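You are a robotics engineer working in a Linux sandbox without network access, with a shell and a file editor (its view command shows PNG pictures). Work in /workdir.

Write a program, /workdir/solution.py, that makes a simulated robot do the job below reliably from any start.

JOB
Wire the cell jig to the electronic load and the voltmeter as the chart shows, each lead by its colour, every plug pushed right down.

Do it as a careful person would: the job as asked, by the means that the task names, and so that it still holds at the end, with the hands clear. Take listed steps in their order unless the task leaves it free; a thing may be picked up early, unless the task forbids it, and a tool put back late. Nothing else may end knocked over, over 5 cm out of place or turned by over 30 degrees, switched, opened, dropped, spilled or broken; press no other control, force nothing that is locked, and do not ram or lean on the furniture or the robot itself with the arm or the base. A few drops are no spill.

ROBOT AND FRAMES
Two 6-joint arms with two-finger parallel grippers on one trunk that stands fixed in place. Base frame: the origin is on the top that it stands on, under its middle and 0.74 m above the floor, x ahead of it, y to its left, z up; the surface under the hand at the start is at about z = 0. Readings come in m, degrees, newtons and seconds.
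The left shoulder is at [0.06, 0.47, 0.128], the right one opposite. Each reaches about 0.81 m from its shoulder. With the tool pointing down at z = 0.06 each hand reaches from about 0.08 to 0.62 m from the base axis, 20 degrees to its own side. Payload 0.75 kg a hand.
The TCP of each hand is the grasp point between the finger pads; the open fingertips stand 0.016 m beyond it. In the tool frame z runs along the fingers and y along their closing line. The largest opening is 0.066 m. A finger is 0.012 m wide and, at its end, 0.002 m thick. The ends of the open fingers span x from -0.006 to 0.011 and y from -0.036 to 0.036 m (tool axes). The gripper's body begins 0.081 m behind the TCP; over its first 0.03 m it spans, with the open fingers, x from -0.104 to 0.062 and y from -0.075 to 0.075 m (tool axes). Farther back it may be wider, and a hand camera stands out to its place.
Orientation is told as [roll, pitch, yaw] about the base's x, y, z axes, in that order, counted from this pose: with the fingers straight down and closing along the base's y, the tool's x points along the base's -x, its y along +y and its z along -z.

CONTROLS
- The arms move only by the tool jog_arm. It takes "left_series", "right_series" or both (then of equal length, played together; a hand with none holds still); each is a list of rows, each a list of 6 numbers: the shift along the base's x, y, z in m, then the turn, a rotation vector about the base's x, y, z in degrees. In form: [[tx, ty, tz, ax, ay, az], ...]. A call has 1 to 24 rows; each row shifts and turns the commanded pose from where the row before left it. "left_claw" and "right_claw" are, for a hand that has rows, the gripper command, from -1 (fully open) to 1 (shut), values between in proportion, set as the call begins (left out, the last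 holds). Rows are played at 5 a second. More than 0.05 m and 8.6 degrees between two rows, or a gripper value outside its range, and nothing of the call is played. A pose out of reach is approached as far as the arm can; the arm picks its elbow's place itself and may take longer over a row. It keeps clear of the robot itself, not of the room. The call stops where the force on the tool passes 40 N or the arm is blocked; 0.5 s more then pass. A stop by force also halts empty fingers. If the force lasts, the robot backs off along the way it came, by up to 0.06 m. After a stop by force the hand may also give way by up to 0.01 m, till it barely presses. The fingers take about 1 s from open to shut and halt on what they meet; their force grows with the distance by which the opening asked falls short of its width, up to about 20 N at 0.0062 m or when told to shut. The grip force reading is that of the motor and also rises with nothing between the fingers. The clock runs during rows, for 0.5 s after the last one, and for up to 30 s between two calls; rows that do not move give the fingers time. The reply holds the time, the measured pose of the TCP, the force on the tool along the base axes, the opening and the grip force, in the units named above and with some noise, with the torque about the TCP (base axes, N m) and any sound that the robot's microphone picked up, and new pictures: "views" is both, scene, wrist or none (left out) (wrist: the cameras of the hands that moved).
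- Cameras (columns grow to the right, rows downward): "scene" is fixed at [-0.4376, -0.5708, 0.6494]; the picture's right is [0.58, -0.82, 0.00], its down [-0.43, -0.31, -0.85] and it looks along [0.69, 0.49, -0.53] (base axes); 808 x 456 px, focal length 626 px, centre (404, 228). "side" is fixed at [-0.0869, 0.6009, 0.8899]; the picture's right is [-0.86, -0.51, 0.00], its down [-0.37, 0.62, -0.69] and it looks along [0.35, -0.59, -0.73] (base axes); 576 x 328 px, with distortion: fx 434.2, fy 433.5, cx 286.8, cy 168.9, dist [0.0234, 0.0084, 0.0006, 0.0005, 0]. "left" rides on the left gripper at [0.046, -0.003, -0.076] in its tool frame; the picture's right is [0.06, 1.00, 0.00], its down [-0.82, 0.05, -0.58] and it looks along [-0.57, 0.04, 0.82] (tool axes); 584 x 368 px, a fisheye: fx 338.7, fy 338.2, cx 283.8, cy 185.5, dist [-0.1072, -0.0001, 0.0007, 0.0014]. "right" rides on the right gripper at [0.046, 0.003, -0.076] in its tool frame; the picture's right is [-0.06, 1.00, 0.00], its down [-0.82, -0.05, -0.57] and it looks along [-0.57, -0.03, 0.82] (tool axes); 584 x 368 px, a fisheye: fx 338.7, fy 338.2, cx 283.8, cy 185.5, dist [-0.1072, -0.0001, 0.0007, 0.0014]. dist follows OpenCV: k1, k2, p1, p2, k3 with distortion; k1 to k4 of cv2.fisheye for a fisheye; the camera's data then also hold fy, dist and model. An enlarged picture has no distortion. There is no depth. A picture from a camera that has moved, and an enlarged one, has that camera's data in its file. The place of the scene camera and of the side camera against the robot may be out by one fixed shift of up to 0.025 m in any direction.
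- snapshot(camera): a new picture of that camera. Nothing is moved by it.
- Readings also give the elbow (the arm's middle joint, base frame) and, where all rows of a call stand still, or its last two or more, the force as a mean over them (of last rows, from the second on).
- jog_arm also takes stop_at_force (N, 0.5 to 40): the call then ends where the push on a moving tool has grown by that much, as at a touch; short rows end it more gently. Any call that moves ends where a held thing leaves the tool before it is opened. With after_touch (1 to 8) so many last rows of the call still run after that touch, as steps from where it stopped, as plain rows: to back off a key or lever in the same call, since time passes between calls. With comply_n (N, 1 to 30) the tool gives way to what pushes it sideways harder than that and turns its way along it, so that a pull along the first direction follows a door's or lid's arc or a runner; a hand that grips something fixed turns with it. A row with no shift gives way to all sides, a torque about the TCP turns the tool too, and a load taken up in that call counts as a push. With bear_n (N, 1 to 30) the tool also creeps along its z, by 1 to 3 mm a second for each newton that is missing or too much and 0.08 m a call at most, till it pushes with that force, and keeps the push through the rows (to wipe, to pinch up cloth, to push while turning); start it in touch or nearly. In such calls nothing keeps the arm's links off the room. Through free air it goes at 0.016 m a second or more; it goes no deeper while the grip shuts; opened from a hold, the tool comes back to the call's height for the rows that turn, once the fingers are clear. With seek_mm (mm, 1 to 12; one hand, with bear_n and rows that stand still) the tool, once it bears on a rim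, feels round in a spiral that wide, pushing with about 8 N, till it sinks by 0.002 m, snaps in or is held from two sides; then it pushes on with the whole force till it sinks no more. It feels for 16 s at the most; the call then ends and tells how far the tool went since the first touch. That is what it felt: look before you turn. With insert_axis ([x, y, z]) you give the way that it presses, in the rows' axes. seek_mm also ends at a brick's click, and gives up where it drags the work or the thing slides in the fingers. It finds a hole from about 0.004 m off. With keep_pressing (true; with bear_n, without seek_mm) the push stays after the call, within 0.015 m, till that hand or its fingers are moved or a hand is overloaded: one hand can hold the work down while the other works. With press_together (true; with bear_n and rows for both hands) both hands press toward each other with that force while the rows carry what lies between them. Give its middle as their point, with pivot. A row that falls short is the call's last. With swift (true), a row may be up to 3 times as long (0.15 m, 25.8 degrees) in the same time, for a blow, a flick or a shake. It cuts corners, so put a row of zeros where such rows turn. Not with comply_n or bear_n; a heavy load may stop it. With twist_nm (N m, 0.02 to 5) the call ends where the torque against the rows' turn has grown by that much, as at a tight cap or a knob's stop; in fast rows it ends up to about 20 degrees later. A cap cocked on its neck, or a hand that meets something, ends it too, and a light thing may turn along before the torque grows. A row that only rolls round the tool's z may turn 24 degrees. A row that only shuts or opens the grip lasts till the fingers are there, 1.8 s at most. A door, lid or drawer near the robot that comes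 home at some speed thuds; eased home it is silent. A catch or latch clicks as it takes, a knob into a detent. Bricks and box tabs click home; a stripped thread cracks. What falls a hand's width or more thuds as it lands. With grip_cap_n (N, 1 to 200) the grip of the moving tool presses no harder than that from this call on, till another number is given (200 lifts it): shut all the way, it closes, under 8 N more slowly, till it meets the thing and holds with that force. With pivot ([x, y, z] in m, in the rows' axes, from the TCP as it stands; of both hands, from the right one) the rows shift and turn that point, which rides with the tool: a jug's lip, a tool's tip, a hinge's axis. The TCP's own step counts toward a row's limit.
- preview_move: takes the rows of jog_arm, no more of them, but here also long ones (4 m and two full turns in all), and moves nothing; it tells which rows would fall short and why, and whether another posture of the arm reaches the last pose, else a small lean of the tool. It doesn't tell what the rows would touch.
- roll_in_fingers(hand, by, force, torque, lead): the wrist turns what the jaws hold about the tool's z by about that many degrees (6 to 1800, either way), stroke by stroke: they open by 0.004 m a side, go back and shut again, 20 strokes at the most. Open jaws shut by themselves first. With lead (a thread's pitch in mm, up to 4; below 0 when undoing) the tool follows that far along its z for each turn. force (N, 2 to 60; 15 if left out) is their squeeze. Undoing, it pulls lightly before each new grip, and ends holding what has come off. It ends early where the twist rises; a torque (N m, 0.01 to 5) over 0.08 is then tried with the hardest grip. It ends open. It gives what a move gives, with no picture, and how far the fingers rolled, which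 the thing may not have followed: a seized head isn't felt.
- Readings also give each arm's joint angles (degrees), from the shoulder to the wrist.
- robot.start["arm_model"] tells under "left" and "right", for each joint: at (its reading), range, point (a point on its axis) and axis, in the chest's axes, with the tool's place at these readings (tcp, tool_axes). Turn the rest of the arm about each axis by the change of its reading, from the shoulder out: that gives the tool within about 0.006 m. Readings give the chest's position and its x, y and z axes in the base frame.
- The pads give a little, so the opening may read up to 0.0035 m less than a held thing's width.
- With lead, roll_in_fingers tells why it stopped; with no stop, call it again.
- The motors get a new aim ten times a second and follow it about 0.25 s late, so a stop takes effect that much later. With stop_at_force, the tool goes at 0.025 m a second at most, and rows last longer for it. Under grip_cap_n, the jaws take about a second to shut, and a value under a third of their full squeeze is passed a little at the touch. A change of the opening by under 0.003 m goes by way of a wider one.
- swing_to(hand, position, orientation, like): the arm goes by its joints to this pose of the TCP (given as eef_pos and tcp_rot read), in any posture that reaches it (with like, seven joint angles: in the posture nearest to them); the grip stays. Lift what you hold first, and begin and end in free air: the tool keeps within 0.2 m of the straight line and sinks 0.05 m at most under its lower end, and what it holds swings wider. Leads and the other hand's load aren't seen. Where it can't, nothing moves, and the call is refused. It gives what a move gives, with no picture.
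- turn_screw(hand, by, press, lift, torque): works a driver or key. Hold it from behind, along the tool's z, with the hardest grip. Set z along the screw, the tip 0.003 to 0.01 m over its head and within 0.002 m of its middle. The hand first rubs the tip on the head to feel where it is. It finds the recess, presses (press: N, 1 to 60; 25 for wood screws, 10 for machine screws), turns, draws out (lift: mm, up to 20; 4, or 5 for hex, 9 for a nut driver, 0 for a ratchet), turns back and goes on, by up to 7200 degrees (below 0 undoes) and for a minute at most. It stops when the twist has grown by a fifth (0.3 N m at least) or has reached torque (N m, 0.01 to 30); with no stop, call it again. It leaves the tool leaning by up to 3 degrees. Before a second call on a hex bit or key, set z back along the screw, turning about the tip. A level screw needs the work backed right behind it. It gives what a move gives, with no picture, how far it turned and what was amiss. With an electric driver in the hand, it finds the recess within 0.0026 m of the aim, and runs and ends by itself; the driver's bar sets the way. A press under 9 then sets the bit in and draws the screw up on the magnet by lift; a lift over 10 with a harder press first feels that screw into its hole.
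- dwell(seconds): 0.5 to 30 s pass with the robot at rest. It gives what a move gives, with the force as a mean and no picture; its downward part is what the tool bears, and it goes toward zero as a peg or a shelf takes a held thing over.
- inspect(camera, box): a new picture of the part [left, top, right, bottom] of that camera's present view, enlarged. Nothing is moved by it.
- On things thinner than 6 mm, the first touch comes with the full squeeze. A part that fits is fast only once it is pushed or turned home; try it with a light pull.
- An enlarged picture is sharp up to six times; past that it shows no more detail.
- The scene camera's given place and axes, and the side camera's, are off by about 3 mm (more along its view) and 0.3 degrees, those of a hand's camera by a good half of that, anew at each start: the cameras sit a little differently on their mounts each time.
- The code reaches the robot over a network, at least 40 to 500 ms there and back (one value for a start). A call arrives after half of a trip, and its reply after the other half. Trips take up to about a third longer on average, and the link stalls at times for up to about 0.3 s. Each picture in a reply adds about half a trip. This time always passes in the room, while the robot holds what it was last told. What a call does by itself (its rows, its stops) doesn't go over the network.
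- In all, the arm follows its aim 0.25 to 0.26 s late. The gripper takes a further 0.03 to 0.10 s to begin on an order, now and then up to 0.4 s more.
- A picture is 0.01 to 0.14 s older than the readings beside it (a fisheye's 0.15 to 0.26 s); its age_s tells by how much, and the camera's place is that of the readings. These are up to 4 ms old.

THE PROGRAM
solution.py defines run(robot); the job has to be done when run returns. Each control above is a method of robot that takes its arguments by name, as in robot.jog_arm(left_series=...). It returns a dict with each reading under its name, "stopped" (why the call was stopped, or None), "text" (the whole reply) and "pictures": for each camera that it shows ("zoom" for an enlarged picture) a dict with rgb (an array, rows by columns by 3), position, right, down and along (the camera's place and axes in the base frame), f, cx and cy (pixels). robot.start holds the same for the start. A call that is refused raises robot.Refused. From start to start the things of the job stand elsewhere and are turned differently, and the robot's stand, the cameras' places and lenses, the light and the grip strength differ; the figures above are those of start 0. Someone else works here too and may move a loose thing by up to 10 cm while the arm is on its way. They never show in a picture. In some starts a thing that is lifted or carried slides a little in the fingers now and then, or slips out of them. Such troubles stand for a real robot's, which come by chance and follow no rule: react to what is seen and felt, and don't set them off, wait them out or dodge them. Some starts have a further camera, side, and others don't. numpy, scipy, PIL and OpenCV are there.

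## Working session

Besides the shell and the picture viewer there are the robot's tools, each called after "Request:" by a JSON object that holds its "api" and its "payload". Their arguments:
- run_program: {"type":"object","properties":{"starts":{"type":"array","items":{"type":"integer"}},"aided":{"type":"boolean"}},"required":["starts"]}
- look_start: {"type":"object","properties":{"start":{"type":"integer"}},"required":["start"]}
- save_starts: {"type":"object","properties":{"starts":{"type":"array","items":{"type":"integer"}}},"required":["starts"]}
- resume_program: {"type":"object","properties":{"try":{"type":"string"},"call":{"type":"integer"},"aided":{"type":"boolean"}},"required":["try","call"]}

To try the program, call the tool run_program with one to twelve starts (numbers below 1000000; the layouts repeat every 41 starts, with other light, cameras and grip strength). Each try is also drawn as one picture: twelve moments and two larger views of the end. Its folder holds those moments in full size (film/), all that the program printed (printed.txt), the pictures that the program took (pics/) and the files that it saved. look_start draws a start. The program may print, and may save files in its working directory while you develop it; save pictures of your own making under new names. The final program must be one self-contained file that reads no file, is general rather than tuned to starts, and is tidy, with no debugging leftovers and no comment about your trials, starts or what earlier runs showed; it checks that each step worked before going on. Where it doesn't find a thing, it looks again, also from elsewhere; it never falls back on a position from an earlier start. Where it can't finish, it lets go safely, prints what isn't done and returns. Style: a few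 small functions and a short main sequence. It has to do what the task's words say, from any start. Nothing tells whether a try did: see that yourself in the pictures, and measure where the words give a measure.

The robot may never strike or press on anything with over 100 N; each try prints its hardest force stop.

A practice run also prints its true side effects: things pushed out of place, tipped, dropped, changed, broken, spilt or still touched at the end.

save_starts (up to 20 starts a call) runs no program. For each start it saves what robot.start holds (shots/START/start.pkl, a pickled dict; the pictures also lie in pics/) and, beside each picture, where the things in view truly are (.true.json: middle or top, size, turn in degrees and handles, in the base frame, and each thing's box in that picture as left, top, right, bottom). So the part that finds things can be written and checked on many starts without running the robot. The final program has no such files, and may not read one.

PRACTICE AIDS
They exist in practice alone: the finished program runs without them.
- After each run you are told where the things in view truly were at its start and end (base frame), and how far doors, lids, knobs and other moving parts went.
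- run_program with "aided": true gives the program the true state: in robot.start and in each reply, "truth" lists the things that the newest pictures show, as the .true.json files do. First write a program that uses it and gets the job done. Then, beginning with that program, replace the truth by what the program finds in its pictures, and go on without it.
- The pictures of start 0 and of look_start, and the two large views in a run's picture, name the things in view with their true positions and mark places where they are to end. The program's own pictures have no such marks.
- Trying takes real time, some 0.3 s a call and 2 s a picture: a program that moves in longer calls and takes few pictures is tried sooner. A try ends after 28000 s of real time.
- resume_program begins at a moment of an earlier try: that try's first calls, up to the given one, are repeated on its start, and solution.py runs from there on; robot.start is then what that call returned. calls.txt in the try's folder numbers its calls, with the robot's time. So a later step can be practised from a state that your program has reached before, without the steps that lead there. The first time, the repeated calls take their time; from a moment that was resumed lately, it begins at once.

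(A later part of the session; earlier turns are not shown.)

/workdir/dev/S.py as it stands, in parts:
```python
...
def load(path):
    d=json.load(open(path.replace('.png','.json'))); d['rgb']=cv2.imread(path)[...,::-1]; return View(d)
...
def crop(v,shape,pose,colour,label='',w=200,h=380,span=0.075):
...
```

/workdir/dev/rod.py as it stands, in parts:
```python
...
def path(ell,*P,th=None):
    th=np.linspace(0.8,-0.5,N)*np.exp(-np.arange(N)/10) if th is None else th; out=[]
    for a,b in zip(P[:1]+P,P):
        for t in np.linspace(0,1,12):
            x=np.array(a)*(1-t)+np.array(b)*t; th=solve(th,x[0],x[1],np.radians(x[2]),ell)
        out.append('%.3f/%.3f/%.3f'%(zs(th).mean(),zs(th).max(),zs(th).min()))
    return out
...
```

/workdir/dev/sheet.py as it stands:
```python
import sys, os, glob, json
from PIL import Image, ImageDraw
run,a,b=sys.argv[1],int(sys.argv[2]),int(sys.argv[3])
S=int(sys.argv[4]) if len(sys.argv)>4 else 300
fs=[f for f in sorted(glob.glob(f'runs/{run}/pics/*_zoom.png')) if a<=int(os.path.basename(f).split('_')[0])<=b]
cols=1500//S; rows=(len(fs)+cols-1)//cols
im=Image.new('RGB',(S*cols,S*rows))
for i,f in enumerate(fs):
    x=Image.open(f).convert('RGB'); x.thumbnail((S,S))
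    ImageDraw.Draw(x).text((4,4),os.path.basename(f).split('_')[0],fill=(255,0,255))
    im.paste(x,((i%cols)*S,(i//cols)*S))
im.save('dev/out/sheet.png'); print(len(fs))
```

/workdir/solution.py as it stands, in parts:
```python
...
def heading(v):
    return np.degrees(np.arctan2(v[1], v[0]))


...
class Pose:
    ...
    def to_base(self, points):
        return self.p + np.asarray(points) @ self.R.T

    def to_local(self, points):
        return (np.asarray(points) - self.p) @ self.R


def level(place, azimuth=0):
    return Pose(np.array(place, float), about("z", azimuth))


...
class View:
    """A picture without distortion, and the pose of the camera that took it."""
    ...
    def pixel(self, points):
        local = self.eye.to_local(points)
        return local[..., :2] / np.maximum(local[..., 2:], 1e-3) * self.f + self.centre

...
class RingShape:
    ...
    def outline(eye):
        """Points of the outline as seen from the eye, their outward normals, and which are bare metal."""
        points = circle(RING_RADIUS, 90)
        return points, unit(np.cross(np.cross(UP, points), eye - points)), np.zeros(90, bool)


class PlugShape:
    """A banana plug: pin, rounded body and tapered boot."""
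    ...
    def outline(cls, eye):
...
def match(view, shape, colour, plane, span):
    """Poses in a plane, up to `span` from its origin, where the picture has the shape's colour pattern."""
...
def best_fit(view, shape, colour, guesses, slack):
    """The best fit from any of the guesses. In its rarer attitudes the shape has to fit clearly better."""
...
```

Request:
{"api": "run_program", "payload": {"starts": [11277,11282,11283,11284,11285,11286,11287,11288,11289,11292,11307,11303]}}

```text
start 11277: the program ran to its end; ended at 624 s after 470 calls; force stops 0; side effects: none; picture: runs/051_start11277/film.png
truly, at the start (base frame, m): red test lead middle [0.212, -0.176, 0.003]; red banana plug middle [0.215, 0.047, 0.007], turned -98.0 degrees; red banana plug middle [0.209, -0.4, 0.007], turned -99.0 degrees; black test lead middle [0.285, -0.12, 0.003]; black banana plug middle [0.285, 0.103, 0.007], turned -104.0 degrees; black banana plug middle [0.285, -0.343, 0.007], turned -105.0 degrees; yellow test lead middle [0.132, -0.089, 0.003]; yellow banana plug middle [0.167, 0.132, 0.007], turned -106.0 degrees; yellow banana plug middle [0.098, -0.31, 0.007], turned -107.0 degrees; blue test lead middle [0.243, -0.168, 0.003]; blue banana plug middle [0.246, 0.055, 0.007], turned -98.0 degrees; blue banana plug middle [0.24, -0.392, 0.007], turned -99.0 degrees; blue relay middle [0.333, 0.413, 0.024], turned -90.0 degrees; red clock module middle [0.395, 0.413, 0.016], turned 90.0 degrees; bench voltmeter middle [0.384, -0.325, 0.02], turned -102.0 degrees; cell sensing card middle [0.395, 0.333, 0.026], turned 90.0 degrees
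truly, at the end (base frame, m): red test lead middle [0.397, 0.009, 0.136]; red banana plug middle [0.348, 0.12, 0.058], turned -172.0 degrees; red banana plug middle [0.35, -0.059, 0.046], turned -22.0 degrees; black test lead middle [0.394, -0.053, 0.134]; black banana plug middle [0.35, 0.07, 0.058], turned 176.0 degrees; black banana plug middle [0.35, -0.191, 0.046], turned -5.0 degrees; yellow test lead middle [0.346, -0.247, 0.094]; yellow banana plug middle [0.35, -0.103, 0.046], turned 161.0 degrees; yellow banana plug middle [0.338, -0.34, 0.052], turned -17.0 degrees; blue test lead middle [0.415, -0.221, 0.112]; blue banana plug middle [0.35, -0.147, 0.046], turned 158.0 degrees; blue banana plug middle [0.348, -0.291, 0.052], turned -12.0 degrees; green terminal plug middle [0.275, 0.333, 0.019], turned -90.0 degrees; silver knob middle [0.21, 0.373, 0.014], turned 90.0 degrees; cell sensing card middle [0.333, 0.333, 0.026], turned -90.0 degrees; yellow blade fuse middle [0.275, 0.413, 0.018], turned -90.0 degrees

start 11282: the program ran to its end; ended at 578 s after 423 calls; force stops 0; side effects: none; picture: runs/051_start11282/film.png
truly, at the start (base frame, m): red test lead middle [0.148, -0.065, 0.003]; red banana plug middle [0.149, 0.158, 0.007], turned -98.0 degrees; red banana plug middle [0.147, -0.289, 0.007], turned -99.0 degrees; black test lead middle [0.23, -0.081, 0.003]; black banana plug middle [0.227, 0.143, 0.007], turned -89.0 degrees; black banana plug middle [0.228, -0.305, 0.007], turned -87.0 degrees; yellow test lead middle [0.125, 0.011, 0.003]; yellow banana plug middle [0.137, 0.235, 0.007], turned -101.0 degrees; yellow banana plug middle [0.112, -0.212, 0.007], turned -102.0 degrees; blue test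 lead middle [0.214, -0.157, 0.003]; blue banana plug middle [0.21, 0.066, 0.007], turned -92.0 degrees; blue banana plug middle [0.219, -0.381, 0.007], turned -96.0 degrees; electronic load middle [0.327, 0.125, 0.023], turned -86.0 degrees; cell test jig middle [0.342, -0.075, 0.029], turned -90.0 degrees; wiring chart middle [0.519, -0.089, 0.133], turned -90.0 degrees; bench voltmeter middle [0.338, -0.283, 0.02], turned -94.0 degrees
truly, at the end (base frame, m): red test lead middle [0.338, 0.044, 0.143]; red banana plug middle [0.283, 0.147, 0.058], turned -180.0 degrees; red banana plug middle [0.3, -0.009, 0.046], turned -15.0 degrees; black test lead middle [0.334, -0.01, 0.143]; black banana plug middle [0.287, 0.097, 0.058], turned -180.0 degrees; black banana plug middle [0.3, -0.141, 0.046], turned 0.0 degrees; yellow test lead middle [0.315, -0.185, 0.151]; yellow banana plug middle [0.3, -0.053, 0.046], turned 160.0 degrees; yellow banana plug middle [0.295, -0.304, 0.052], turned -14.0 degrees; blue test lead middle [0.322, -0.184, 0.163]; blue banana plug middle [0.3, -0.097, 0.046], turned 162.0 degrees; blue banana plug middle [0.298, -0.254, 0.052], turned -5.0 degrees; cell sensing card middle [0.283, 0.383, 0.026], turned -90.0 degrees; green terminal plug middle [0.225, 0.383, 0.019], turned -90.0 degrees; silver knob middle [0.16, 0.423, 0.014], turned 90.0 degrees; cell sensing card middle [0.345, 0.383, 0.026], turned 90.0 degrees

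start 11283: the program ran to its end; ended at 566 s after 414 calls; force stops 0; side effects: none; picture: runs/051_start11283/film.png
truly, at the start (base frame, m): red test lead middle [0.205, -0.027, 0.003]; red banana plug middle [0.197, 0.196, 0.007], turned -95.0 degrees; red banana plug middle [0.214, -0.251, 0.007], turned -96.0 degrees; black test lead middle [0.288, -0.018, 0.003]; black banana plug middle [0.281, 0.205, 0.007], turned -96.0 degrees; black banana plug middle [0.294, -0.242, 0.007], turned -97.0 degrees; yellow test lead middle [0.169, 0.047, 0.003]; yellow banana plug middle [0.174, 0.27, 0.007], turned -99.0 degrees; yellow banana plug middle [0.163, -0.176, 0.007], turned -100.0 degrees; blue test lead middle [0.249, -0.082, 0.003]; blue banana plug middle [0.237, 0.141, 0.007], turned -94.0 degrees; blue banana plug middle [0.26, -0.305, 0.007], turned -96.0 degrees; cell test jig middle [0.392, -0.025, 0.029], turned -90.0 degrees; electronic load middle [0.38, 0.206, 0.023], turned -83.0 degrees; bench voltmeter middle [0.387, -0.253, 0.02], turned -94.0 degrees; wiring chart middle [0.574, -0.025, 0.133], turned -90.0 degrees
truly, at the end (base frame, m): red test lead middle [0.393, 0.117, 0.134]; red banana plug middle [0.335, 0.225, 0.058], turned -176.0 degrees; red banana plug middle [0.35, 0.041, 0.046], turned -7.0 degrees; black test lead middle [0.388, 0.053, 0.133]; black banana plug middle [0.342, 0.176, 0.058], turned -177.0 degrees; black banana plug middle [0.35, -0.091, 0.046], turned 3.0 degrees; yellow test lead middle [0.367, -0.142, 0.145]; yellow banana plug middle [0.35, -0.003, 0.046], turned 159.0 degrees; yellow banana plug middle [0.344, -0.275, 0.052], turned -1.0 degrees; blue test lead middle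 [0.393, -0.144, 0.149]; blue banana plug middle [0.35, -0.047, 0.046], turned 163.0 degrees; blue banana plug middle [0.348, -0.225, 0.052], turned -6.0 degrees; green terminal plug middle [0.275, 0.433, 0.019], turned -90.0 degrees; cell sensing card middle [0.333, 0.433, 0.026], turned -90.0 degrees; silver knob middle [0.21, 0.473, 0.014], turned 90.0 degrees; bench voltmeter middle [0.388, -0.253, 0.02], turned -94.0 degrees

start 11284: the program ran to its end; ended at 1062 s after 780 calls; force stops 0; side effects: none; picture: runs/051_start11284/film.png
truly, at the start (base frame, m): red test lead middle [0.166, 0.096, 0.003]; red banana plug middle [0.167, 0.32, 0.007], turned -98.0 degrees; red banana plug middle [0.165, -0.127, 0.007], turned -99.0 degrees; black test lead middle [0.234, 0.02, 0.003]; black banana plug middle [0.253, 0.242, 0.007], turned -126.0 degrees; black banana plug middle [0.232, -0.203, 0.007], turned -103.0 degrees; yellow test lead middle [0.106, 0.03, 0.003]; yellow banana plug middle [0.115, 0.253, 0.007], turned -99.0 degrees; yellow banana plug middle [0.098, -0.194, 0.007], turned -101.0 degrees; blue test lead middle [0.215, 0.137, 0.003]; blue banana plug middle [0.234, 0.36, 0.007], turned -106.0 degrees; blue banana plug middle [0.197, -0.086, 0.007], turned -105.0 degrees; bench voltmeter middle [0.34, -0.167, 0.02], turned -96.0 degrees; electronic load middle [0.33, 0.242, 0.023], turned -93.0 degrees; cell test jig middle [0.342, 0.025, 0.029], turned -90.0 degrees; wiring chart middle [0.532, 0.053, 0.133], turned -90.0 degrees
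truly, at the end (base frame, m): red test lead middle [0.279, 0.193, 0.069]; red banana plug middle [0.291, 0.272, 0.058], turned -169.0 degrees; red banana plug middle [0.3, 0.091, 0.046], turned 1.0 degrees; black test lead middle [0.33, 0.099, 0.134]; black banana plug middle [0.288, 0.222, 0.058], turned -79.0 degrees; black banana plug middle [0.3, -0.041, 0.046], turned -3.0 degrees; yellow test lead middle [0.299, -0.092, 0.095]; yellow banana plug middle [0.3, 0.047, 0.046], turned -179.0 degrees; yellow banana plug middle [0.296, -0.187, 0.052], turned -4.0 degrees; blue test lead middle [0.283, -0.068, 0.061]; blue banana plug middle [0.3, 0.003, 0.046], turned 165.0 degrees; blue banana plug middle [0.301, -0.138, 0.052], turned -8.0 degrees; cell sensing card middle [0.283, 0.483, 0.026], turned -90.0 degrees; green terminal plug middle [0.225, 0.483, 0.019], turned -90.0 degrees; electronic load middle [0.331, 0.245, 0.023], turned -93.0 degrees; cell sensing card middle [0.345, 0.483, 0.026], turned 90.0 degrees
Setback: no grip on the black cable.
Setback: no grip on the black cable.
Setback: no loose black plug is to be seen.
Setback: no loose black plug is to be seen.
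Setback: no loose black plug is to be seen.
Setback: no loose black plug is to be seen.
Setback: no loose black plug is to be seen.

start 11285: the program ran to its end; ended at 619 s after 460 calls; force stops 0; side effects: none; picture: runs/051_start11285/film.png
truly, at the start (base frame, m): red test lead middle [0.237, -0.162, 0.003]; red banana plug middle [0.239, 0.061, 0.007], turned -98.0 degrees; red banana plug middle [0.235, -0.386, 0.007], turned -99.0 degrees; black test lead middle [0.336, -0.06, 0.003]; black banana plug middle [0.34, 0.163, 0.007], turned -99.0 degrees; black banana plug middle [0.331, -0.283, 0.007], turned -100.0 degrees; yellow test lead middle [0.189, 0.039, 0.003]; yellow banana plug middle [0.171, 0.261, 0.007], turned -93.0 degrees; yellow banana plug middle [0.207, -0.184, 0.007], turned -94.0 degrees; blue test lead middle [0.282, -0.07, 0.003]; blue banana plug middle [0.294, 0.153, 0.007], turned -101.0 degrees; blue banana plug middle [0.27, -0.293, 0.007], turned -102.0 degrees; electronic load middle [0.442, 0.145, 0.023], turned -90.0 degrees; cell test jig middle [0.442, -0.075, 0.029], turned -90.0 degrees; bench voltmeter middle [0.429, -0.285, 0.02], turned -82.0 degrees; wiring chart middle [0.624, -0.075, 0.133], turned -90.0 degrees
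truly, at the end (base frame, m): red test lead middle [0.45, 0.049, 0.127]; red banana plug middle [0.4, 0.17, 0.058], turned 162.0 degrees; red banana plug middle [0.399, -0.009, 0.046], turned -9.0 degrees; black test lead middle [0.446, -0.012, 0.133]; black banana plug middle [0.4, 0.12, 0.058], turned -178.0 degrees; black banana plug middle [0.4, -0.141, 0.046], turned -4.0 degrees; yellow test lead middle [0.419, -0.188, 0.145]; yellow banana plug middle [0.4, -0.053, 0.046], turned 176.0 degrees; yellow banana plug middle [0.391, -0.316, 0.052], turned -8.0 degrees; blue test lead middle [0.431, -0.194, 0.153]; blue banana plug middle [0.4, -0.097, 0.046], turned 171.0 degrees; blue banana plug middle [0.384, -0.266, 0.052], turned -14.0 degrees; silver knob middle [0.26, 0.423, 0.014], turned 90.0 degrees; green terminal plug middle [0.325, 0.383, 0.019], turned -90.0 degrees; cell sensing card middle [0.383, 0.383, 0.026], turned -90.0 degrees; yellow blade fuse middle [0.325, 0.463, 0.018], turned -90.0 degrees
Setback: could not line the plug up with the red socket of the load.

start 11286: the program ran to its end; ended at 568 s after 424 calls; force stops 0; side effects: none; picture: runs/051_start11286/film.png
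truly, at the start (base frame, m): red test lead middle [0.22, -0.089, 0.004]; red banana plug middle [0.255, 0.132, 0.007], turned -122.0 degrees; red banana plug middle [0.175, -0.307, 0.007], turned -55.0 degrees; black test lead middle [0.332, -0.118, 0.003]; black banana plug middle [0.331, 0.105, 0.007], turned -97.0 degrees; black banana plug middle [0.334, -0.342, 0.007], turned -98.0 degrees; yellow test lead middle [0.216, -0.143, 0.003]; yellow banana plug middle [0.203, 0.064, 0.007], turned 157.0 degrees; yellow banana plug middle [0.239, -0.355, 0.007], turned 163.0 degrees; blue test lead middle [0.292, -0.169, 0.003]; blue banana plug middle [0.297, 0.054, 0.007], turned -99.0 degrees; blue banana plug middle [0.287, -0.393, 0.007], turned -100.0 degrees; electronic load middle [0.428, 0.064, 0.023], turned -87.0 degrees; bench voltmeter middle [0.431, -0.32, 0.02], turned -80.0 degrees; cell test jig middle [0.442, -0.125, 0.029], turned -90.0 degrees; wiring chart middle [0.624, -0.125, 0.133], turned -90.0 degrees
truly, at the end (base frame, m): red test lead middle [0.445, -0.018, 0.123]; red banana plug middle [0.385, 0.086, 0.058], turned -177.0 degrees; red banana plug middle [0.4, -0.059, 0.046], turned 1.0 degrees; black test lead middle [0.453, -0.078, 0.126]; black banana plug middle [0.388, 0.037, 0.058], turned -177.0 degrees; black banana plug middle [0.4, -0.191, 0.046], turned 3.0 degrees; yellow test lead middle [0.445, -0.235, 0.127]; yellow banana plug middle [0.4, -0.103, 0.046], turned 171.0 degrees; yellow banana plug middle [0.394, -0.352, 0.052], turned -7.0 degrees; blue test lead middle [0.455, -0.235, 0.128]; blue banana plug middle [0.4, -0.147, 0.046], turned 177.0 degrees; blue banana plug middle [0.385, -0.303, 0.052],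 turned -2.0 degrees; silver knob middle [0.26, 0.373, 0.014], turned 90.0 degrees; green terminal plug middle [0.325, 0.333, 0.019], turned -90.0 degrees; yellow blade fuse middle [0.325, 0.413, 0.018], turned -90.0 degrees; cell sensing card middle [0.383, 0.333, 0.026], turned -90.0 degrees

start 11287: the program ran to its end; ended at 528 s after 460 calls; force stops 0; side effects: none; picture: runs/051_start11287/film.png
truly, at the start (base frame, m): red test lead middle [0.209, -0.169, 0.003]; red banana plug middle [0.209, 0.054, 0.007], turned -97.0 degrees; red banana plug middle [0.209, -0.393, 0.007], turned -98.0 degrees; black test lead middle [0.275, -0.119, 0.003]; black banana plug middle [0.275, 0.104, 0.007], turned -97.0 degrees; black banana plug middle [0.276, -0.343, 0.007], turned -98.0 degrees; yellow test lead middle [0.154, -0.088, 0.003]; yellow banana plug middle [0.147, 0.136, 0.007], turned -96.0 degrees; yellow banana plug middle [0.161, -0.311, 0.007], turned -97.0 degrees; blue test lead middle [0.243, -0.086, 0.003]; blue banana plug middle [0.245, 0.137, 0.007], turned -98.0 degrees; blue banana plug middle [0.242, -0.31, 0.007], turned -99.0 degrees; red clock module middle [0.395, 0.413, 0.016], turned 90.0 degrees; blue relay middle [0.333, 0.413, 0.024], turned -90.0 degrees; cell sensing card middle [0.395, 0.333, 0.026], turned 90.0 degrees; yellow blade fuse middle [0.275, 0.413, 0.018], turned -90.0 degrees
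truly, at the end (base frame, m): red test lead middle [0.388, -0.008, 0.146]; red banana plug middle [0.349, 0.099, 0.058], turned 177.0 degrees; red banana plug middle [0.35, -0.059, 0.046], turned -7.0 degrees; black test lead middle [0.385, -0.06, 0.145]; black banana plug middle [0.344, 0.05, 0.058], turned -178.0 degrees; black banana plug middle [0.35, -0.191, 0.046], turned -7.0 degrees; yellow test lead middle [0.363, -0.243, 0.145]; yellow banana plug middle [0.35, -0.103, 0.046], turned 168.0 degrees; yellow banana plug middle [0.332, -0.37, 0.052], turned -22.0 degrees; blue test lead middle [0.374, -0.245, 0.156]; blue banana plug middle [0.35, -0.147, 0.046], turned 158.0 degrees; blue banana plug middle [0.331, -0.32, 0.052], turned -22.0 degrees; green terminal plug middle [0.275, 0.333, 0.019], turned -90.0 degrees; silver knob middle [0.21, 0.373, 0.014], turned 90.0 degrees; cell sensing card middle [0.333, 0.333, 0.026], turned -90.0 degrees; yellow blade fuse middle [0.275, 0.413, 0.018], turned -90.0 degrees

start 11288: the program ran to its end; ended at 568 s after 425 calls; force stops 0; side effects: none; picture: runs/051_start11288/film.png
truly, at the start (base frame, m): red test lead middle [0.194, 0.091, 0.003]; red banana plug middle [0.205, 0.314, 0.007], turned -100.0 degrees; red banana plug middle [0.184, -0.132, 0.007], turned -101.0 degrees; black test lead middle [0.286, 0.042, 0.003]; black banana plug middle [0.287, 0.265, 0.007], turned -98.0 degrees; black banana plug middle [0.286, -0.182, 0.007], turned -99.0 degrees; yellow test lead middle [0.158, 0.115, 0.003]; yellow banana plug middle [0.17, 0.338, 0.007], turned -101.0 degrees; yellow banana plug middle [0.146, -0.108, 0.007], turned -102.0 degrees; blue test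 lead middle [0.231, 0.0, 0.003]; blue banana plug middle [0.228, 0.224, 0.007], turned -96.0 degrees; blue banana plug middle [0.235, -0.223, 0.007], turned -98.0 degrees; electronic load middle [0.388, 0.217, 0.023], turned -91.0 degrees; bench voltmeter middle [0.382, -0.173, 0.02], turned -88.0 degrees; wiring chart middle [0.582, 0.122, 0.133], turned -90.0 degrees; cell sensing card middle [0.395, 0.483, 0.026], turned 90.0 degrees
truly, at the end (base frame, m): red test lead middle [0.397, 0.139, 0.139]; red banana plug middle [0.346, 0.243, 0.058], turned 177.0 degrees; red banana plug middle [0.35, 0.091, 0.046], turned -2.0 degrees; black test lead middle [0.395, 0.088, 0.138]; black banana plug middle [0.345, 0.193, 0.058], turned 178.0 degrees; black banana plug middle [0.35, -0.041, 0.046], turned -2.0 degrees; yellow test lead middle [0.373, -0.084, 0.148]; yellow banana plug middle [0.35, 0.047, 0.046], turned 179.0 degrees; yellow banana plug middle [0.341, -0.199, 0.052], turned 2.0 degrees; blue test lead middle [0.399, -0.083, 0.142]; blue banana plug middle [0.35, 0.003, 0.046], turned 164.0 degrees; blue banana plug middle [0.339, -0.15, 0.052], turned -9.0 degrees; green terminal plug middle [0.275, 0.483, 0.019], turned -90.0 degrees; cell sensing card middle [0.333, 0.483, 0.026], turned -90.0 degrees; silver knob middle [0.21, 0.523, 0.014], turned 90.0 degrees; electronic load middle [0.388, 0.217, 0.023], turned -91.0 degrees

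start 11289: the program ran to its end; ended at 663 s after 505 calls; force stops 0; side effects: none; picture: runs/051_start11289/film.png
truly, at the start (base frame, m): red test lead middle [0.151, 0.145, 0.003]; red banana plug middle [0.154, 0.368, 0.007], turned -98.0 degrees; red banana plug middle [0.149, -0.079, 0.007], turned -99.0 degrees; black test lead middle [0.242, 0.194, 0.003]; black banana plug middle [0.233, 0.417, 0.007], turned -95.0 degrees; black banana plug middle [0.25, -0.029, 0.007], turned -96.0 degrees; yellow test lead middle [0.073, 0.07, 0.003]; yellow banana plug middle [0.101, 0.292, 0.007], turned -105.0 degrees; yellow banana plug middle [0.045, -0.152, 0.007], turned -106.0 degrees; blue test lead middle [0.204, 0.152, 0.003]; blue banana plug middle [0.2, 0.375, 0.007], turned -96.0 degrees; blue banana plug middle [0.208, -0.072, 0.007], turned -97.0 degrees; bench voltmeter middle [0.334, -0.143, 0.02], turned -99.0 degrees; cell test jig middle [0.342, 0.075, 0.029], turned -90.0 degrees; wiring chart middle [0.531, 0.094, 0.133], turned -91.0 degrees; electronic load middle [0.343, 0.274, 0.023], turned -92.0 degrees
truly, at the end (base frame, m): red test lead middle [0.348, 0.195, 0.14]; red banana plug middle [0.302, 0.3, 0.058], turned -160.0 degrees; red banana plug middle [0.3, 0.141, 0.046], turned 17.0 degrees; black test lead middle [0.341, 0.138, 0.143]; black banana plug middle [0.3, 0.25, 0.058], turned -170.0 degrees; black banana plug middle [0.3, 0.009, 0.046], turned -8.0 degrees; yellow test lead middle [0.317, -0.043, 0.146]; yellow banana plug middle [0.3, 0.097, 0.046], turned -176.0 degrees; yellow banana plug middle [0.289, -0.161, 0.052], turned 3.0 degrees; blue test lead middle [0.349, -0.019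, 0.093]; blue banana plug middle [0.3, 0.053, 0.046], turned 165.0 degrees; blue banana plug middle [0.297, -0.111, 0.052], turned 2.0 degrees; electronic load middle [0.343, 0.274, 0.023], turned -92.0 degrees; cell sensing card middle [0.283, 0.533, 0.026], turned -90.0 degrees; green terminal plug middle [0.225, 0.533, 0.019], turned -90.0 degrees; bench voltmeter middle [0.334, -0.143, 0.02], turned -99.0 degrees
Setback: the plug did not go home in the red socket of the load.

start 11292: the program ran to its end; ended at 567 s after 433 calls; force stops 0; side effects: none; picture: runs/051_start11292/film.png
truly, at the start (base frame, m): red test lead middle [0.25, -0.066, 0.003]; red banana plug middle [0.248, 0.157, 0.007], turned -97.0 degrees; red banana plug middle [0.253, -0.29, 0.007], turned -98.0 degrees; black test lead middle [0.331, -0.087, 0.003]; black banana plug middle [0.337, 0.136, 0.007], turned -99.0 degrees; black banana plug middle [0.326, -0.311, 0.007], turned -100.0 degrees; yellow test lead middle [0.174, -0.131, 0.003]; yellow banana plug middle [0.151, 0.091, 0.007], turned -92.0 degrees; yellow banana plug middle [0.196, -0.354, 0.007], turned -93.0 degrees; blue test lead middle [0.282, -0.073, 0.003]; blue banana plug middle [0.279, 0.15, 0.007], turned -96.0 degrees; blue banana plug middle [0.285, -0.297, 0.007], turned -98.0 degrees; electronic load middle [0.435, 0.147, 0.023], turned -90.0 degrees; cell test jig middle [0.442, -0.075, 0.029], turned -90.0 degrees; bench voltmeter middle [0.425, -0.29, 0.02], turned -87.0 degrees; green terminal plug middle [0.325, 0.383, 0.019], turned -90.0 degrees
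truly, at the end (base frame, m): red test lead middle [0.451, 0.057, 0.118]; red banana plug middle [0.393, 0.172, 0.058], turned -177.0 degrees; red banana plug middle [0.4, -0.008, 0.046], turned -11.0 degrees; black test lead middle [0.445, -0.01, 0.128]; black banana plug middle [0.394, 0.122, 0.058], turned -176.0 degrees; black banana plug middle [0.4, -0.14, 0.046], turned -2.0 degrees; yellow test lead middle [0.412, -0.197, 0.145]; yellow banana plug middle [0.4, -0.052, 0.046], turned 158.0 degrees; yellow banana plug middle [0.384, -0.317, 0.052], turned -7.0 degrees; blue test lead middle [0.423, -0.193, 0.157]; blue banana plug middle [0.4, -0.096, 0.046], turned 157.0 degrees; blue banana plug middle [0.382, -0.267, 0.052], turned -28.0 degrees; silver knob middle [0.26, 0.423, 0.014], turned 90.0 degrees; green terminal plug middle [0.325, 0.383, 0.019], turned -90.0 degrees; cell sensing card middle [0.383, 0.383, 0.026], turned -90.0 degrees; yellow blade fuse middle [0.325, 0.463, 0.018], turned -90.0 degrees

start 11307: the program ran to its end; ended at 582 s after 428 calls; force stops 0; side effects: none; picture: runs/051_start11307/film.png
truly, at the start (base frame, m): red test lead middle [0.111, 0.118, 0.003]; red banana plug middle [0.149, 0.338, 0.007], turned 128.0 degrees; red banana plug middle [0.075, -0.101, 0.007], turned 44.0 degrees; black test lead middle [0.227, 0.074, 0.003]; black banana plug middle [0.228, 0.298, 0.007], turned -98.0 degrees; black banana plug middle [0.225, -0.149, 0.007], turned -99.0 degrees; yellow test lead middle [0.122, 0.029, 0.004]; yellow banana plug middle [0.092, 0.247, 0.007], turned -58.0 degrees; yellow banana plug middle [0.159, -0.188, 0.007], turned 179.0 degrees; blue test lead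 middle [0.188, 0.076, 0.003]; blue banana plug middle [0.183, 0.3, 0.007], turned -96.0 degrees; blue banana plug middle [0.194, -0.147, 0.007], turned -97.0 degrees; cell test jig middle [0.342, 0.075, 0.029], turned -90.0 degrees; bench voltmeter middle [0.328, -0.141, 0.02], turned -97.0 degrees; electronic load middle [0.335, 0.277, 0.023], turned -88.0 degrees; wiring chart middle [0.532, 0.074, 0.133], turned -90.0 degrees
truly, at the end (base frame, m): red test lead middle [0.345, 0.194, 0.144]; red banana plug middle [0.292, 0.3, 0.058], turned -173.0 degrees; red banana plug middle [0.3, 0.141, 0.046], turned -8.0 degrees; black test lead middle [0.339, 0.13, 0.142]; black banana plug middle [0.294, 0.25, 0.058], turned 177.0 degrees; black banana plug middle [0.3, 0.009, 0.046], turned -16.0 degrees; yellow test lead middle [0.325, -0.039, 0.142]; yellow banana plug middle [0.3, 0.097, 0.046], turned 168.0 degrees; yellow banana plug middle [0.283, -0.161, 0.052], turned -5.0 degrees; blue test lead middle [0.338, -0.039, 0.15]; blue banana plug middle [0.3, 0.053, 0.046], turned 168.0 degrees; blue banana plug middle [0.289, -0.111, 0.052], turned -10.0 degrees; electronic load middle [0.335, 0.277, 0.023], turned -88.0 degrees; cell sensing card middle [0.283, 0.533, 0.026], turned -90.0 degrees; green terminal plug middle [0.225, 0.533, 0.019], turned -90.0 degrees; cell sensing card middle [0.345, 0.533, 0.026], turned 90.0 degrees

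start 11303: the program ran to its end; ended at 534 s after 467 calls; force stops 0; side effects: none; picture: runs/051_start11303/film.png
truly, at the start (base frame, m): red test lead middle [0.302, -0.112, 0.003]; red banana plug middle [0.295, 0.111, 0.007], turned -93.0 degrees; red banana plug middle [0.324, -0.334, 0.007], turned -83.0 degrees; black test lead middle [0.338, -0.005, 0.003]; black banana plug middle [0.342, 0.218, 0.007], turned -98.0 degrees; black banana plug middle [0.335, -0.229, 0.007], turned -99.0 degrees; yellow test lead middle [0.212, -0.019, 0.003]; yellow banana plug middle [0.226, 0.204, 0.007], turned -101.0 degrees; yellow banana plug middle [0.197, -0.242, 0.007], turned -102.0 degrees; blue test lead middle [0.264, -0.028, 0.003]; blue banana plug middle [0.27, 0.196, 0.007], turned -95.0 degrees; blue banana plug middle [0.257, -0.251, 0.007], turned -98.0 degrees; bench voltmeter middle [0.445, -0.218, 0.02], turned -94.0 degrees; electronic load middle [0.441, 0.185, 0.023], turned -85.0 degrees; cell test jig middle [0.442, -0.025, 0.029], turned -90.0 degrees; wiring chart middle [0.624, -0.025, 0.133], turned -90.0 degrees
truly, at the end (base frame, m): red test lead middle [0.408, 0.074, 0.095]; red banana plug middle [0.397, 0.206, 0.058], turned -9.0 degrees; red banana plug middle [0.4, 0.041, 0.046], turned -12.0 degrees; black test lead middle [0.437, 0.035, 0.145]; black banana plug middle [0.402, 0.156, 0.058], turned 171.0 degrees; black banana plug middle [0.4, -0.091, 0.046], turned -1.0 degrees; yellow test lead middle [0.401, -0.145, 0.095]; yellow banana plug middle [0.4, -0.003, 0.046], turned 162.0 degrees; yellow banana plug middle [0.401, -0.24, 0.052], turned -6.0 degrees; blue test lead middle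 [0.44, -0.129, 0.157]; blue banana plug middle [0.4, -0.047, 0.046], turned 158.0 degrees; blue banana plug middle [0.405, -0.19, 0.052], turned -6.0 degrees; green terminal plug middle [0.325, 0.433, 0.019], turned -90.0 degrees; silver knob middle [0.26, 0.473, 0.014], turned 90.0 degrees; cell sensing card middle [0.383, 0.433, 0.026], turned -90.0 degrees; yellow blade fuse middle [0.325, 0.513, 0.018], turned -90.0 degrees
Setback: could not line the plug up with the blue socket of the voltmeter.
```

View /workdir/runs/051_start11284/film.png

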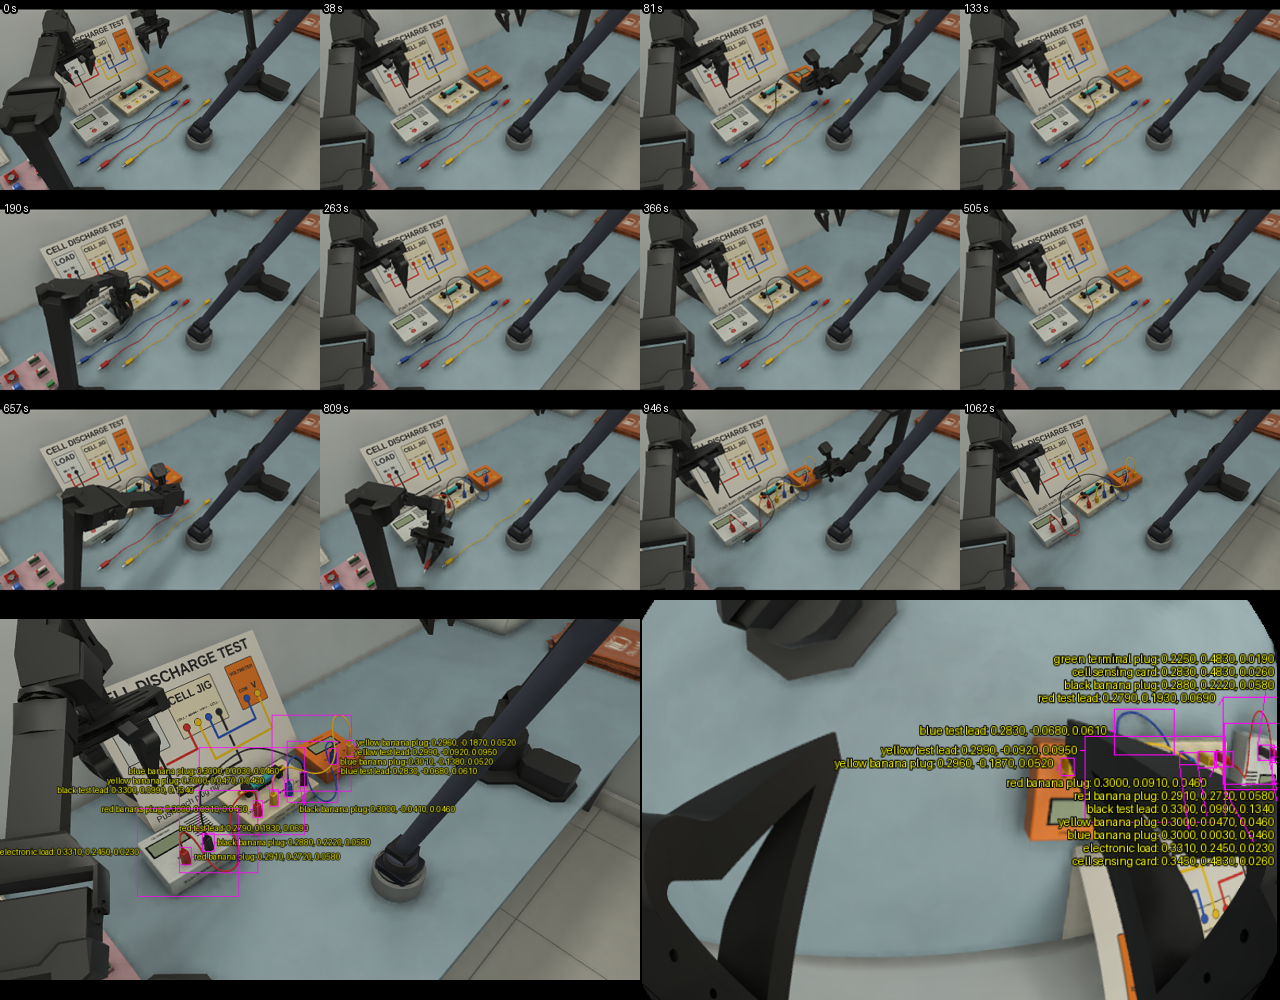

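```bash
cd /workdir && cat > dev/track.py <<'E'
import json,glob,os,sys
run,a,b=sys.argv[1],int(sys.argv[2]),int(sys.argv[3])
calls=[l.split() for l in open(f'runs/{run}/calls.txt')]
ins=[c for c in calls if c[-1]=='inspect']
fs=sorted(glob.glob(f'runs/{run}/pics/*_zoom.json'),key=lambda f:int(os.path.basename(f).split('_')[0]))
for f,c in zip(fs,ins):
    n=int(os.path.basename(f).split('_')[0])
    if a<=n<=b:
        d=json.load(open(f)); print(f'p{n}c{c[0]}',*[round(1000*x) for x in d['position']],end='; ')
E
python dev/track.py 051_start11284 85 190; echo; python dev/track.py 051_start11284 880 1100
```

```text
p85c71 200 -32 74; p96c80 202 -31 64; p104c87 264 239 423; p107c89 176 158 426; p111c92 177 -159 432; p113c94 153 -78 421; p117c97 154 76 414; p120c99 280 178 177; p136c113 207 244 419; p138c115 221 252 277; p140c117 263 233 422; p142c119 175 158 426; p146c122 177 -157 431; p148c124 154 -77 422; p152c127 154 78 415; p154c129 278 180 177; p170c143 207 247 420; p172c145 222 254 278; p174c147 264 237 422; p177c149 176 159 426; p180c152 177 -158 431; p182c154 154 -78 420; p186c157 154 79 416; p188c159 172 296 426; 
```

```bash
cd /workdir && python dev/track.py 051_start11284 189 240; echo; ls runs/051_start11284/pics | tail -1; python - <<'E'
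import json,numpy as np,sys,glob,os
from PIL import Image, ImageDraw
import solution as S
def view(n):
    f=f'runs/051_start11284/pics/{n:03d}_zoom'
    d=json.load(open(f+'.json')); d['rgb']=np.array(Image.open(f+'.png').convert('RGB')); return S.View(d)
ids=[104,107,120,140,154,174,177,186,188]+[n for n in range(189,225) if os.path.exists(f'runs/051_start11284/pics/{n:03d}_zoom.png')]
out=[]
for n in ids:
    v=view(n); p=v.pixel(np.array([0.255,0.23,0.007]))
    if v.eye.p[1]<0: continue
    r=int(v.f*0.075/np.linalg.norm(v.eye.p-[0.255,0.23,0.007]))
    x=Image.fromarray(v.rgb.astype(np.uint8)).crop((int(p[0]-r),int(p[1]-r),int(p[0]+r),int(p[1]+r))).resize((250,250))
    ImageDraw.Draw(x).text((4,4),str(n),fill=(255,0,255)); out.append(x)
im=Image.new('RGB',(1500,250*((len(out)+5)//6)))
for i,x in enumerate(out): im.paste(x,((i%6)*250,(i//6)*250))
im.save('dev/out/sheet.png')
E
```

```text
p191c162 171 -299 430; p195c165 261 159 419; p198c168 260 -158 423; p200c170 236 -75 404; p204c173 235 78 399; p206c175 269 297 420; p209c178 263 -298 428; p212c181 76 160 425; p216c184 75 -158 432; p218c186 77 -76 431; p221c189 76 79 425; p224c191 76 297 429; p227c194 78 -295 436; p230c197 177 160 426; p233c200 178 -158 431; p236c202 154 -76 421; p239c205 154 79 416; 
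833_zoom.png
```

View /workdir/dev/out/sheet.png

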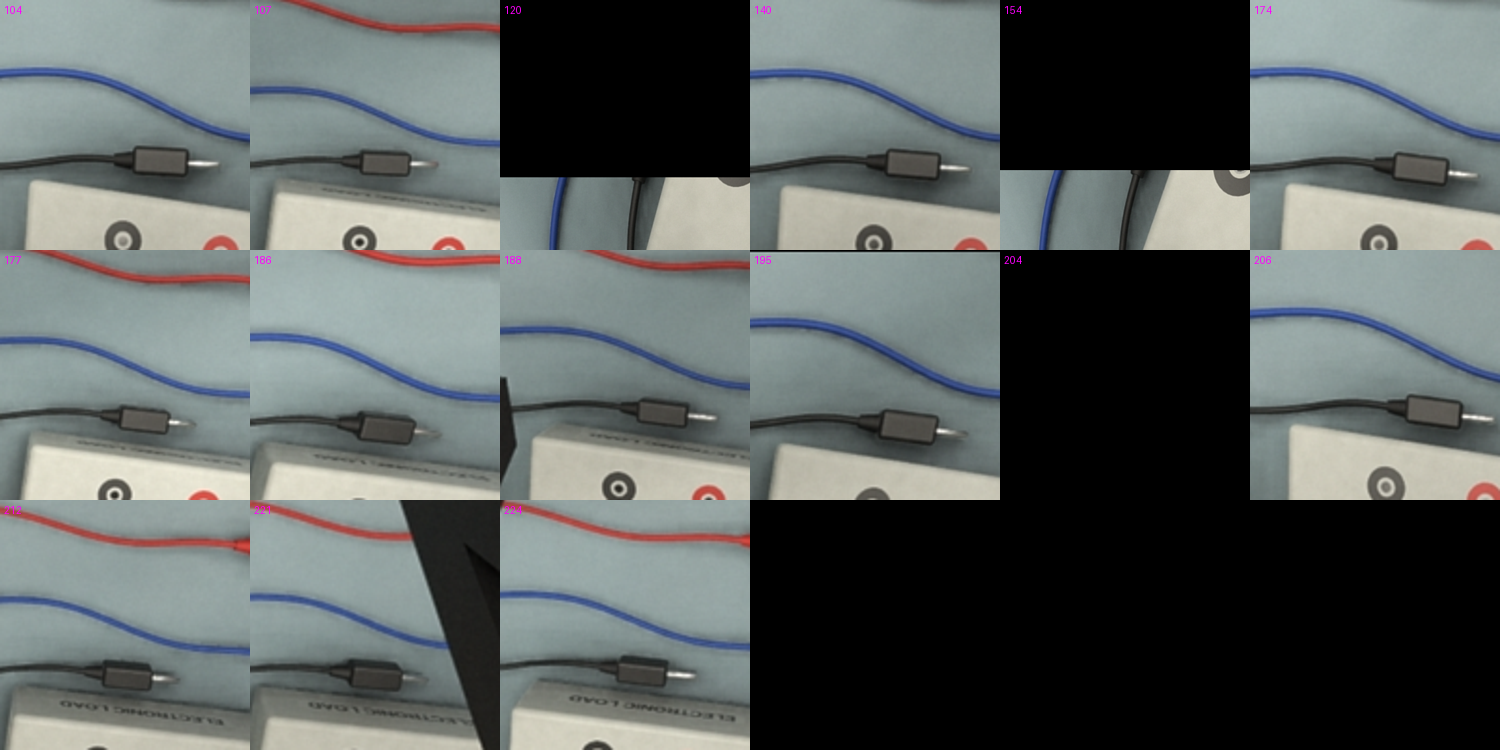

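```bash
cd /workdir && cat > dev/t_black.py <<'E'
import json,numpy as np,sys,glob,os
sys.path.insert(0,'/workdir')
from PIL import Image, ImageDraw
import solution as S
def view(n):
    f=f'runs/051_start11284/pics/{n:03d}_zoom'
    d=json.load(open(f+'.json')); d['rgb']=np.array(Image.open(f+'.png').convert('RGB')); return S.View(d)
out=[]
for n in [104,107,117,140,174,177,186,188,195,206,212,224]:
    v=view(n)
    plane=S.level([0.22,v.eye.p[1],S.LYING])
    for g,c in S.match(v,S.PlugShape,'black',plane,0.3):
        if np.linalg.norm(g.p[:2]-[0.235,0.245])<0.05:
            p,a=S.best_fit(v,S.PlugShape,'black',[g],S.PlugShape.slack)
            print(n,(g.p*1000).round(),round(S.heading(g.R[:,0])),'c %.2f a %.2f'%(c,a),(p.p*1000).round(),round(S.heading(p.R[:,0])))
            q=v.pixel(g.p); r=int(v.f*0.045/np.linalg.norm(v.eye.p-g.p)); x0,y0=int(q[0]-r),int(q[1]-r)
            x=Image.fromarray(v.rgb.astype(np.uint8)).crop((x0,y0,x0+2*r,y0+2*r)).resize((300,300),Image.BICUBIC)
            d=ImageDraw.Draw(x); pts,_,_=S.PlugShape.outline(p.to_local(v.eye.p))
            for u in (v.pixel(p.to_base(pts))+0.5-[x0,y0])*150/r: d.ellipse([u[0]-1,u[1]-1,u[0]+1,u[1]+1],fill=(0,255,0))
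            d.text((4,4),str(n),fill=(255,0,255)); out.append(x.crop((0,70,300,230)))
im=Image.new('RGB',(1500,160*((len(out)+4)//5)))
for i,x in enumerate(out): im.paste(x,((i%5)*300,(i//5)*160))
im.save('dev/out/sheet.png')
E
python dev/t_black.py
```

```text
104 [279. 239.   7.] -90 c 0.14 a 0.38 [279. 240.  19.] -96
117 [277. 235.   7.] 90 c 0.27 a 0.68 [276. 233.  13.] 90
186 [282. 241.   7.] 90 c 0.22 a 0.58 [281. 240.  10.] 87
224 [282. 241.   7.] 90 c 0.20 a 0.59 [284. 239.   4.] 86
```

View /workdir/dev/out/sheet.png

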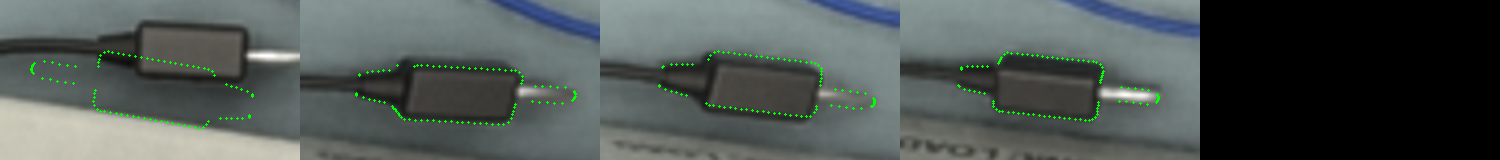

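```bash
cd /workdir && python dev/track.py 051_start11284 735 833; python - <<'E'
from PIL import Image, ImageDraw
import glob,os
ns=sorted(int(os.path.basename(f).split('_')[0]) for f in glob.glob('runs/051_start11284/pics/*_zoom.png'))
import json
late=[n for n in ns if n>=745 and json.load(open(f'runs/051_start11284/pics/{n:03d}_zoom.json'))['position'][1]>0]
ids=[120]+late[:8]
S=300
im=Image.new('RGB',(S*5,S*2))
for i,n in enumerate(ids):
    x=Image.open(f'runs/051_start11284/pics/{n:03d}_zoom.png').convert('RGB'); x.thumbnail((S,S))
    ImageDraw.Draw(x).text((4,4),str(n),fill=(255,0,255)); im.paste(x,((i%5)*S,(i//5)*S))
x=Image.open('runs/051_start11284/film/04_190s.png'); w,h=x.size
im.paste(x.crop((int(.2*w),int(.3*h),int(.2*w)+int(.55*h),int(.85*h))).resize((S,S)),(4*S,S))
im.save('dev/out/sheet.png')
E
```

```text
p738c683 199 -174 102; p740c685 198 -178 93; p743c687 199 -177 88; p745c689 198 -178 89; p747c691 197 -177 85; p755c699 198 -176 72; p762c706 177 165 427; p765c709 175 -155 431; p767c711 152 -75 420; p770c714 154 85 416; p772c716 277 204 169; p791c734 207 257 423; p793c736 222 261 278; p795c738 196 216 428; p797c740 202 207 216; p799c742 202 196 158; p802c745 201 193 123; p804c747 200 193 105; p807c750 198 194 184; p809c752 122 220 135; p811c754 129 184 116; p813c756 146 182 105; p817c760 189 186 103; p819c762 190 192 96; p821c764 188 192 95; p823c766 187 192 88; p825c768 186 192 84; p833c775 188 191 74; 
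```

View /workdir/dev/out/sheet.png

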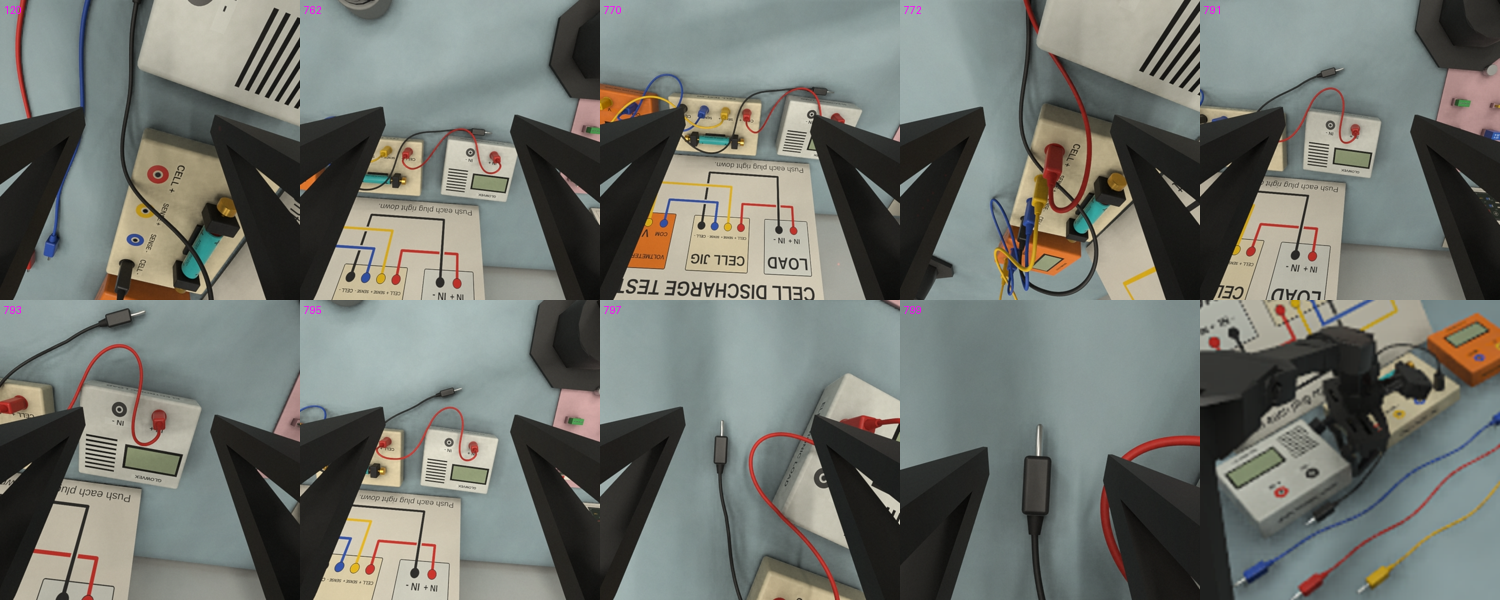

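```bash
cd /workdir && cat > solution.py <<'E'
def run(robot):
    s = robot.start
    print({k: s[k] for k in s if k.startswith("left_") and k != "left_elbow"})
    robot.inspect(camera="left", box=[100, 0, 468, 368])
    robot.inspect(camera="scene", box=[230, 230, 380, 380])
    s = robot.jog_arm(left_series=[[0, 0, 0.02, 0, 0, 0]] * 4 + [[0] * 6])
    print(s["left_width"], s["left_grip_force"], s["left_force"])
    robot.inspect(camera="left", box=[100, 0, 468, 368])
    robot.inspect(camera="scene", box=[210, 190, 400, 380])
E
```

```text
(no output)
```

Request:
{"api": "resume_program", "payload": {"try": "051_start11284", "call": 109}}

```text
start 11284: the program ran to its end; ended at 155 s after 5 calls; force stops 0; side effects: none; picture: runs/052_start11284/film.png
truly, at the start (base frame, m): red test lead middle [0.166, 0.096, 0.003]; red banana plug middle [0.167, 0.32, 0.007], turned -98.0 degrees; red banana plug middle [0.165, -0.127, 0.007], turned -99.0 degrees; black test lead middle [0.234, 0.02, 0.003]; black banana plug middle [0.253, 0.242, 0.007], turned -126.0 degrees; black banana plug middle [0.232, -0.203, 0.007], turned -103.0 degrees; yellow test lead middle [0.106, 0.03, 0.003]; yellow banana plug middle [0.115, 0.253, 0.007], turned -99.0 degrees; yellow banana plug middle [0.098, -0.194, 0.007], turned -101.0 degrees; blue test lead middle [0.215, 0.137, 0.003]; blue banana plug middle [0.234, 0.36, 0.007], turned -106.0 degrees; blue banana plug middle [0.197, -0.086, 0.007], turned -105.0 degrees; bench voltmeter middle [0.34, -0.167, 0.02], turned -96.0 degrees; electronic load middle [0.33, 0.242, 0.023], turned -93.0 degrees; cell test jig middle [0.342, 0.025, 0.029], turned -90.0 degrees; wiring chart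 middle [0.532, 0.053, 0.133], turned -90.0 degrees
truly, at the end (base frame, m): red test lead middle [0.166, 0.096, 0.003]; red banana plug middle [0.167, 0.32, 0.007], turned -98.0 degrees; red banana plug middle [0.165, -0.127, 0.007], turned -99.0 degrees; black test lead middle [0.305, 0.064, 0.065]; black banana plug middle [0.249, 0.231, 0.007], turned -75.0 degrees; black banana plug middle [0.3, -0.041, 0.046], turned -3.0 degrees; yellow test lead middle [0.106, 0.03, 0.003]; yellow banana plug middle [0.115, 0.253, 0.007], turned -99.0 degrees; yellow banana plug middle [0.098, -0.194, 0.007], turned -101.0 degrees; blue test lead middle [0.215, 0.137, 0.003]; blue banana plug middle [0.234, 0.36, 0.007], turned -106.0 degrees; blue banana plug middle [0.197, -0.086, 0.007], turned -105.0 degrees; electronic load middle [0.331, 0.244, 0.023], turned -93.0 degrees; cell test jig middle [0.342, 0.025, 0.029], turned -90.0 degrees; wiring chart middle [0.532, 0.053, 0.133], turned -90.0 degrees; cell sensing card middle [0.283, 0.483, 0.026], turned -90.0 degrees
{'left_eef_pos': [0.2661, 0.154, 0.0184], 'left_tcp_rot': [-1.0, 10.1, -117.5], 'left_force': [-4.8, 1.8, 11.0], 'left_mean force': [-4.86, 1.55, 9.52], 'left_moment': [0.19, 0.31, 0.13], 'left_width': 0.0, 'left_grip_force': 24.2, 'left_joint angles': [61.1, 19.4, 0.0, 106.6, -9.0, 60.8, -51.5]}
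0.0 24.2 [-0.3, -0.4, -6.8]
```

```bash
cd /workdir && cp dev/final_051.py solution.py && python dev/sheet.py 052_start11284 0 999 370
```

```text
4
```

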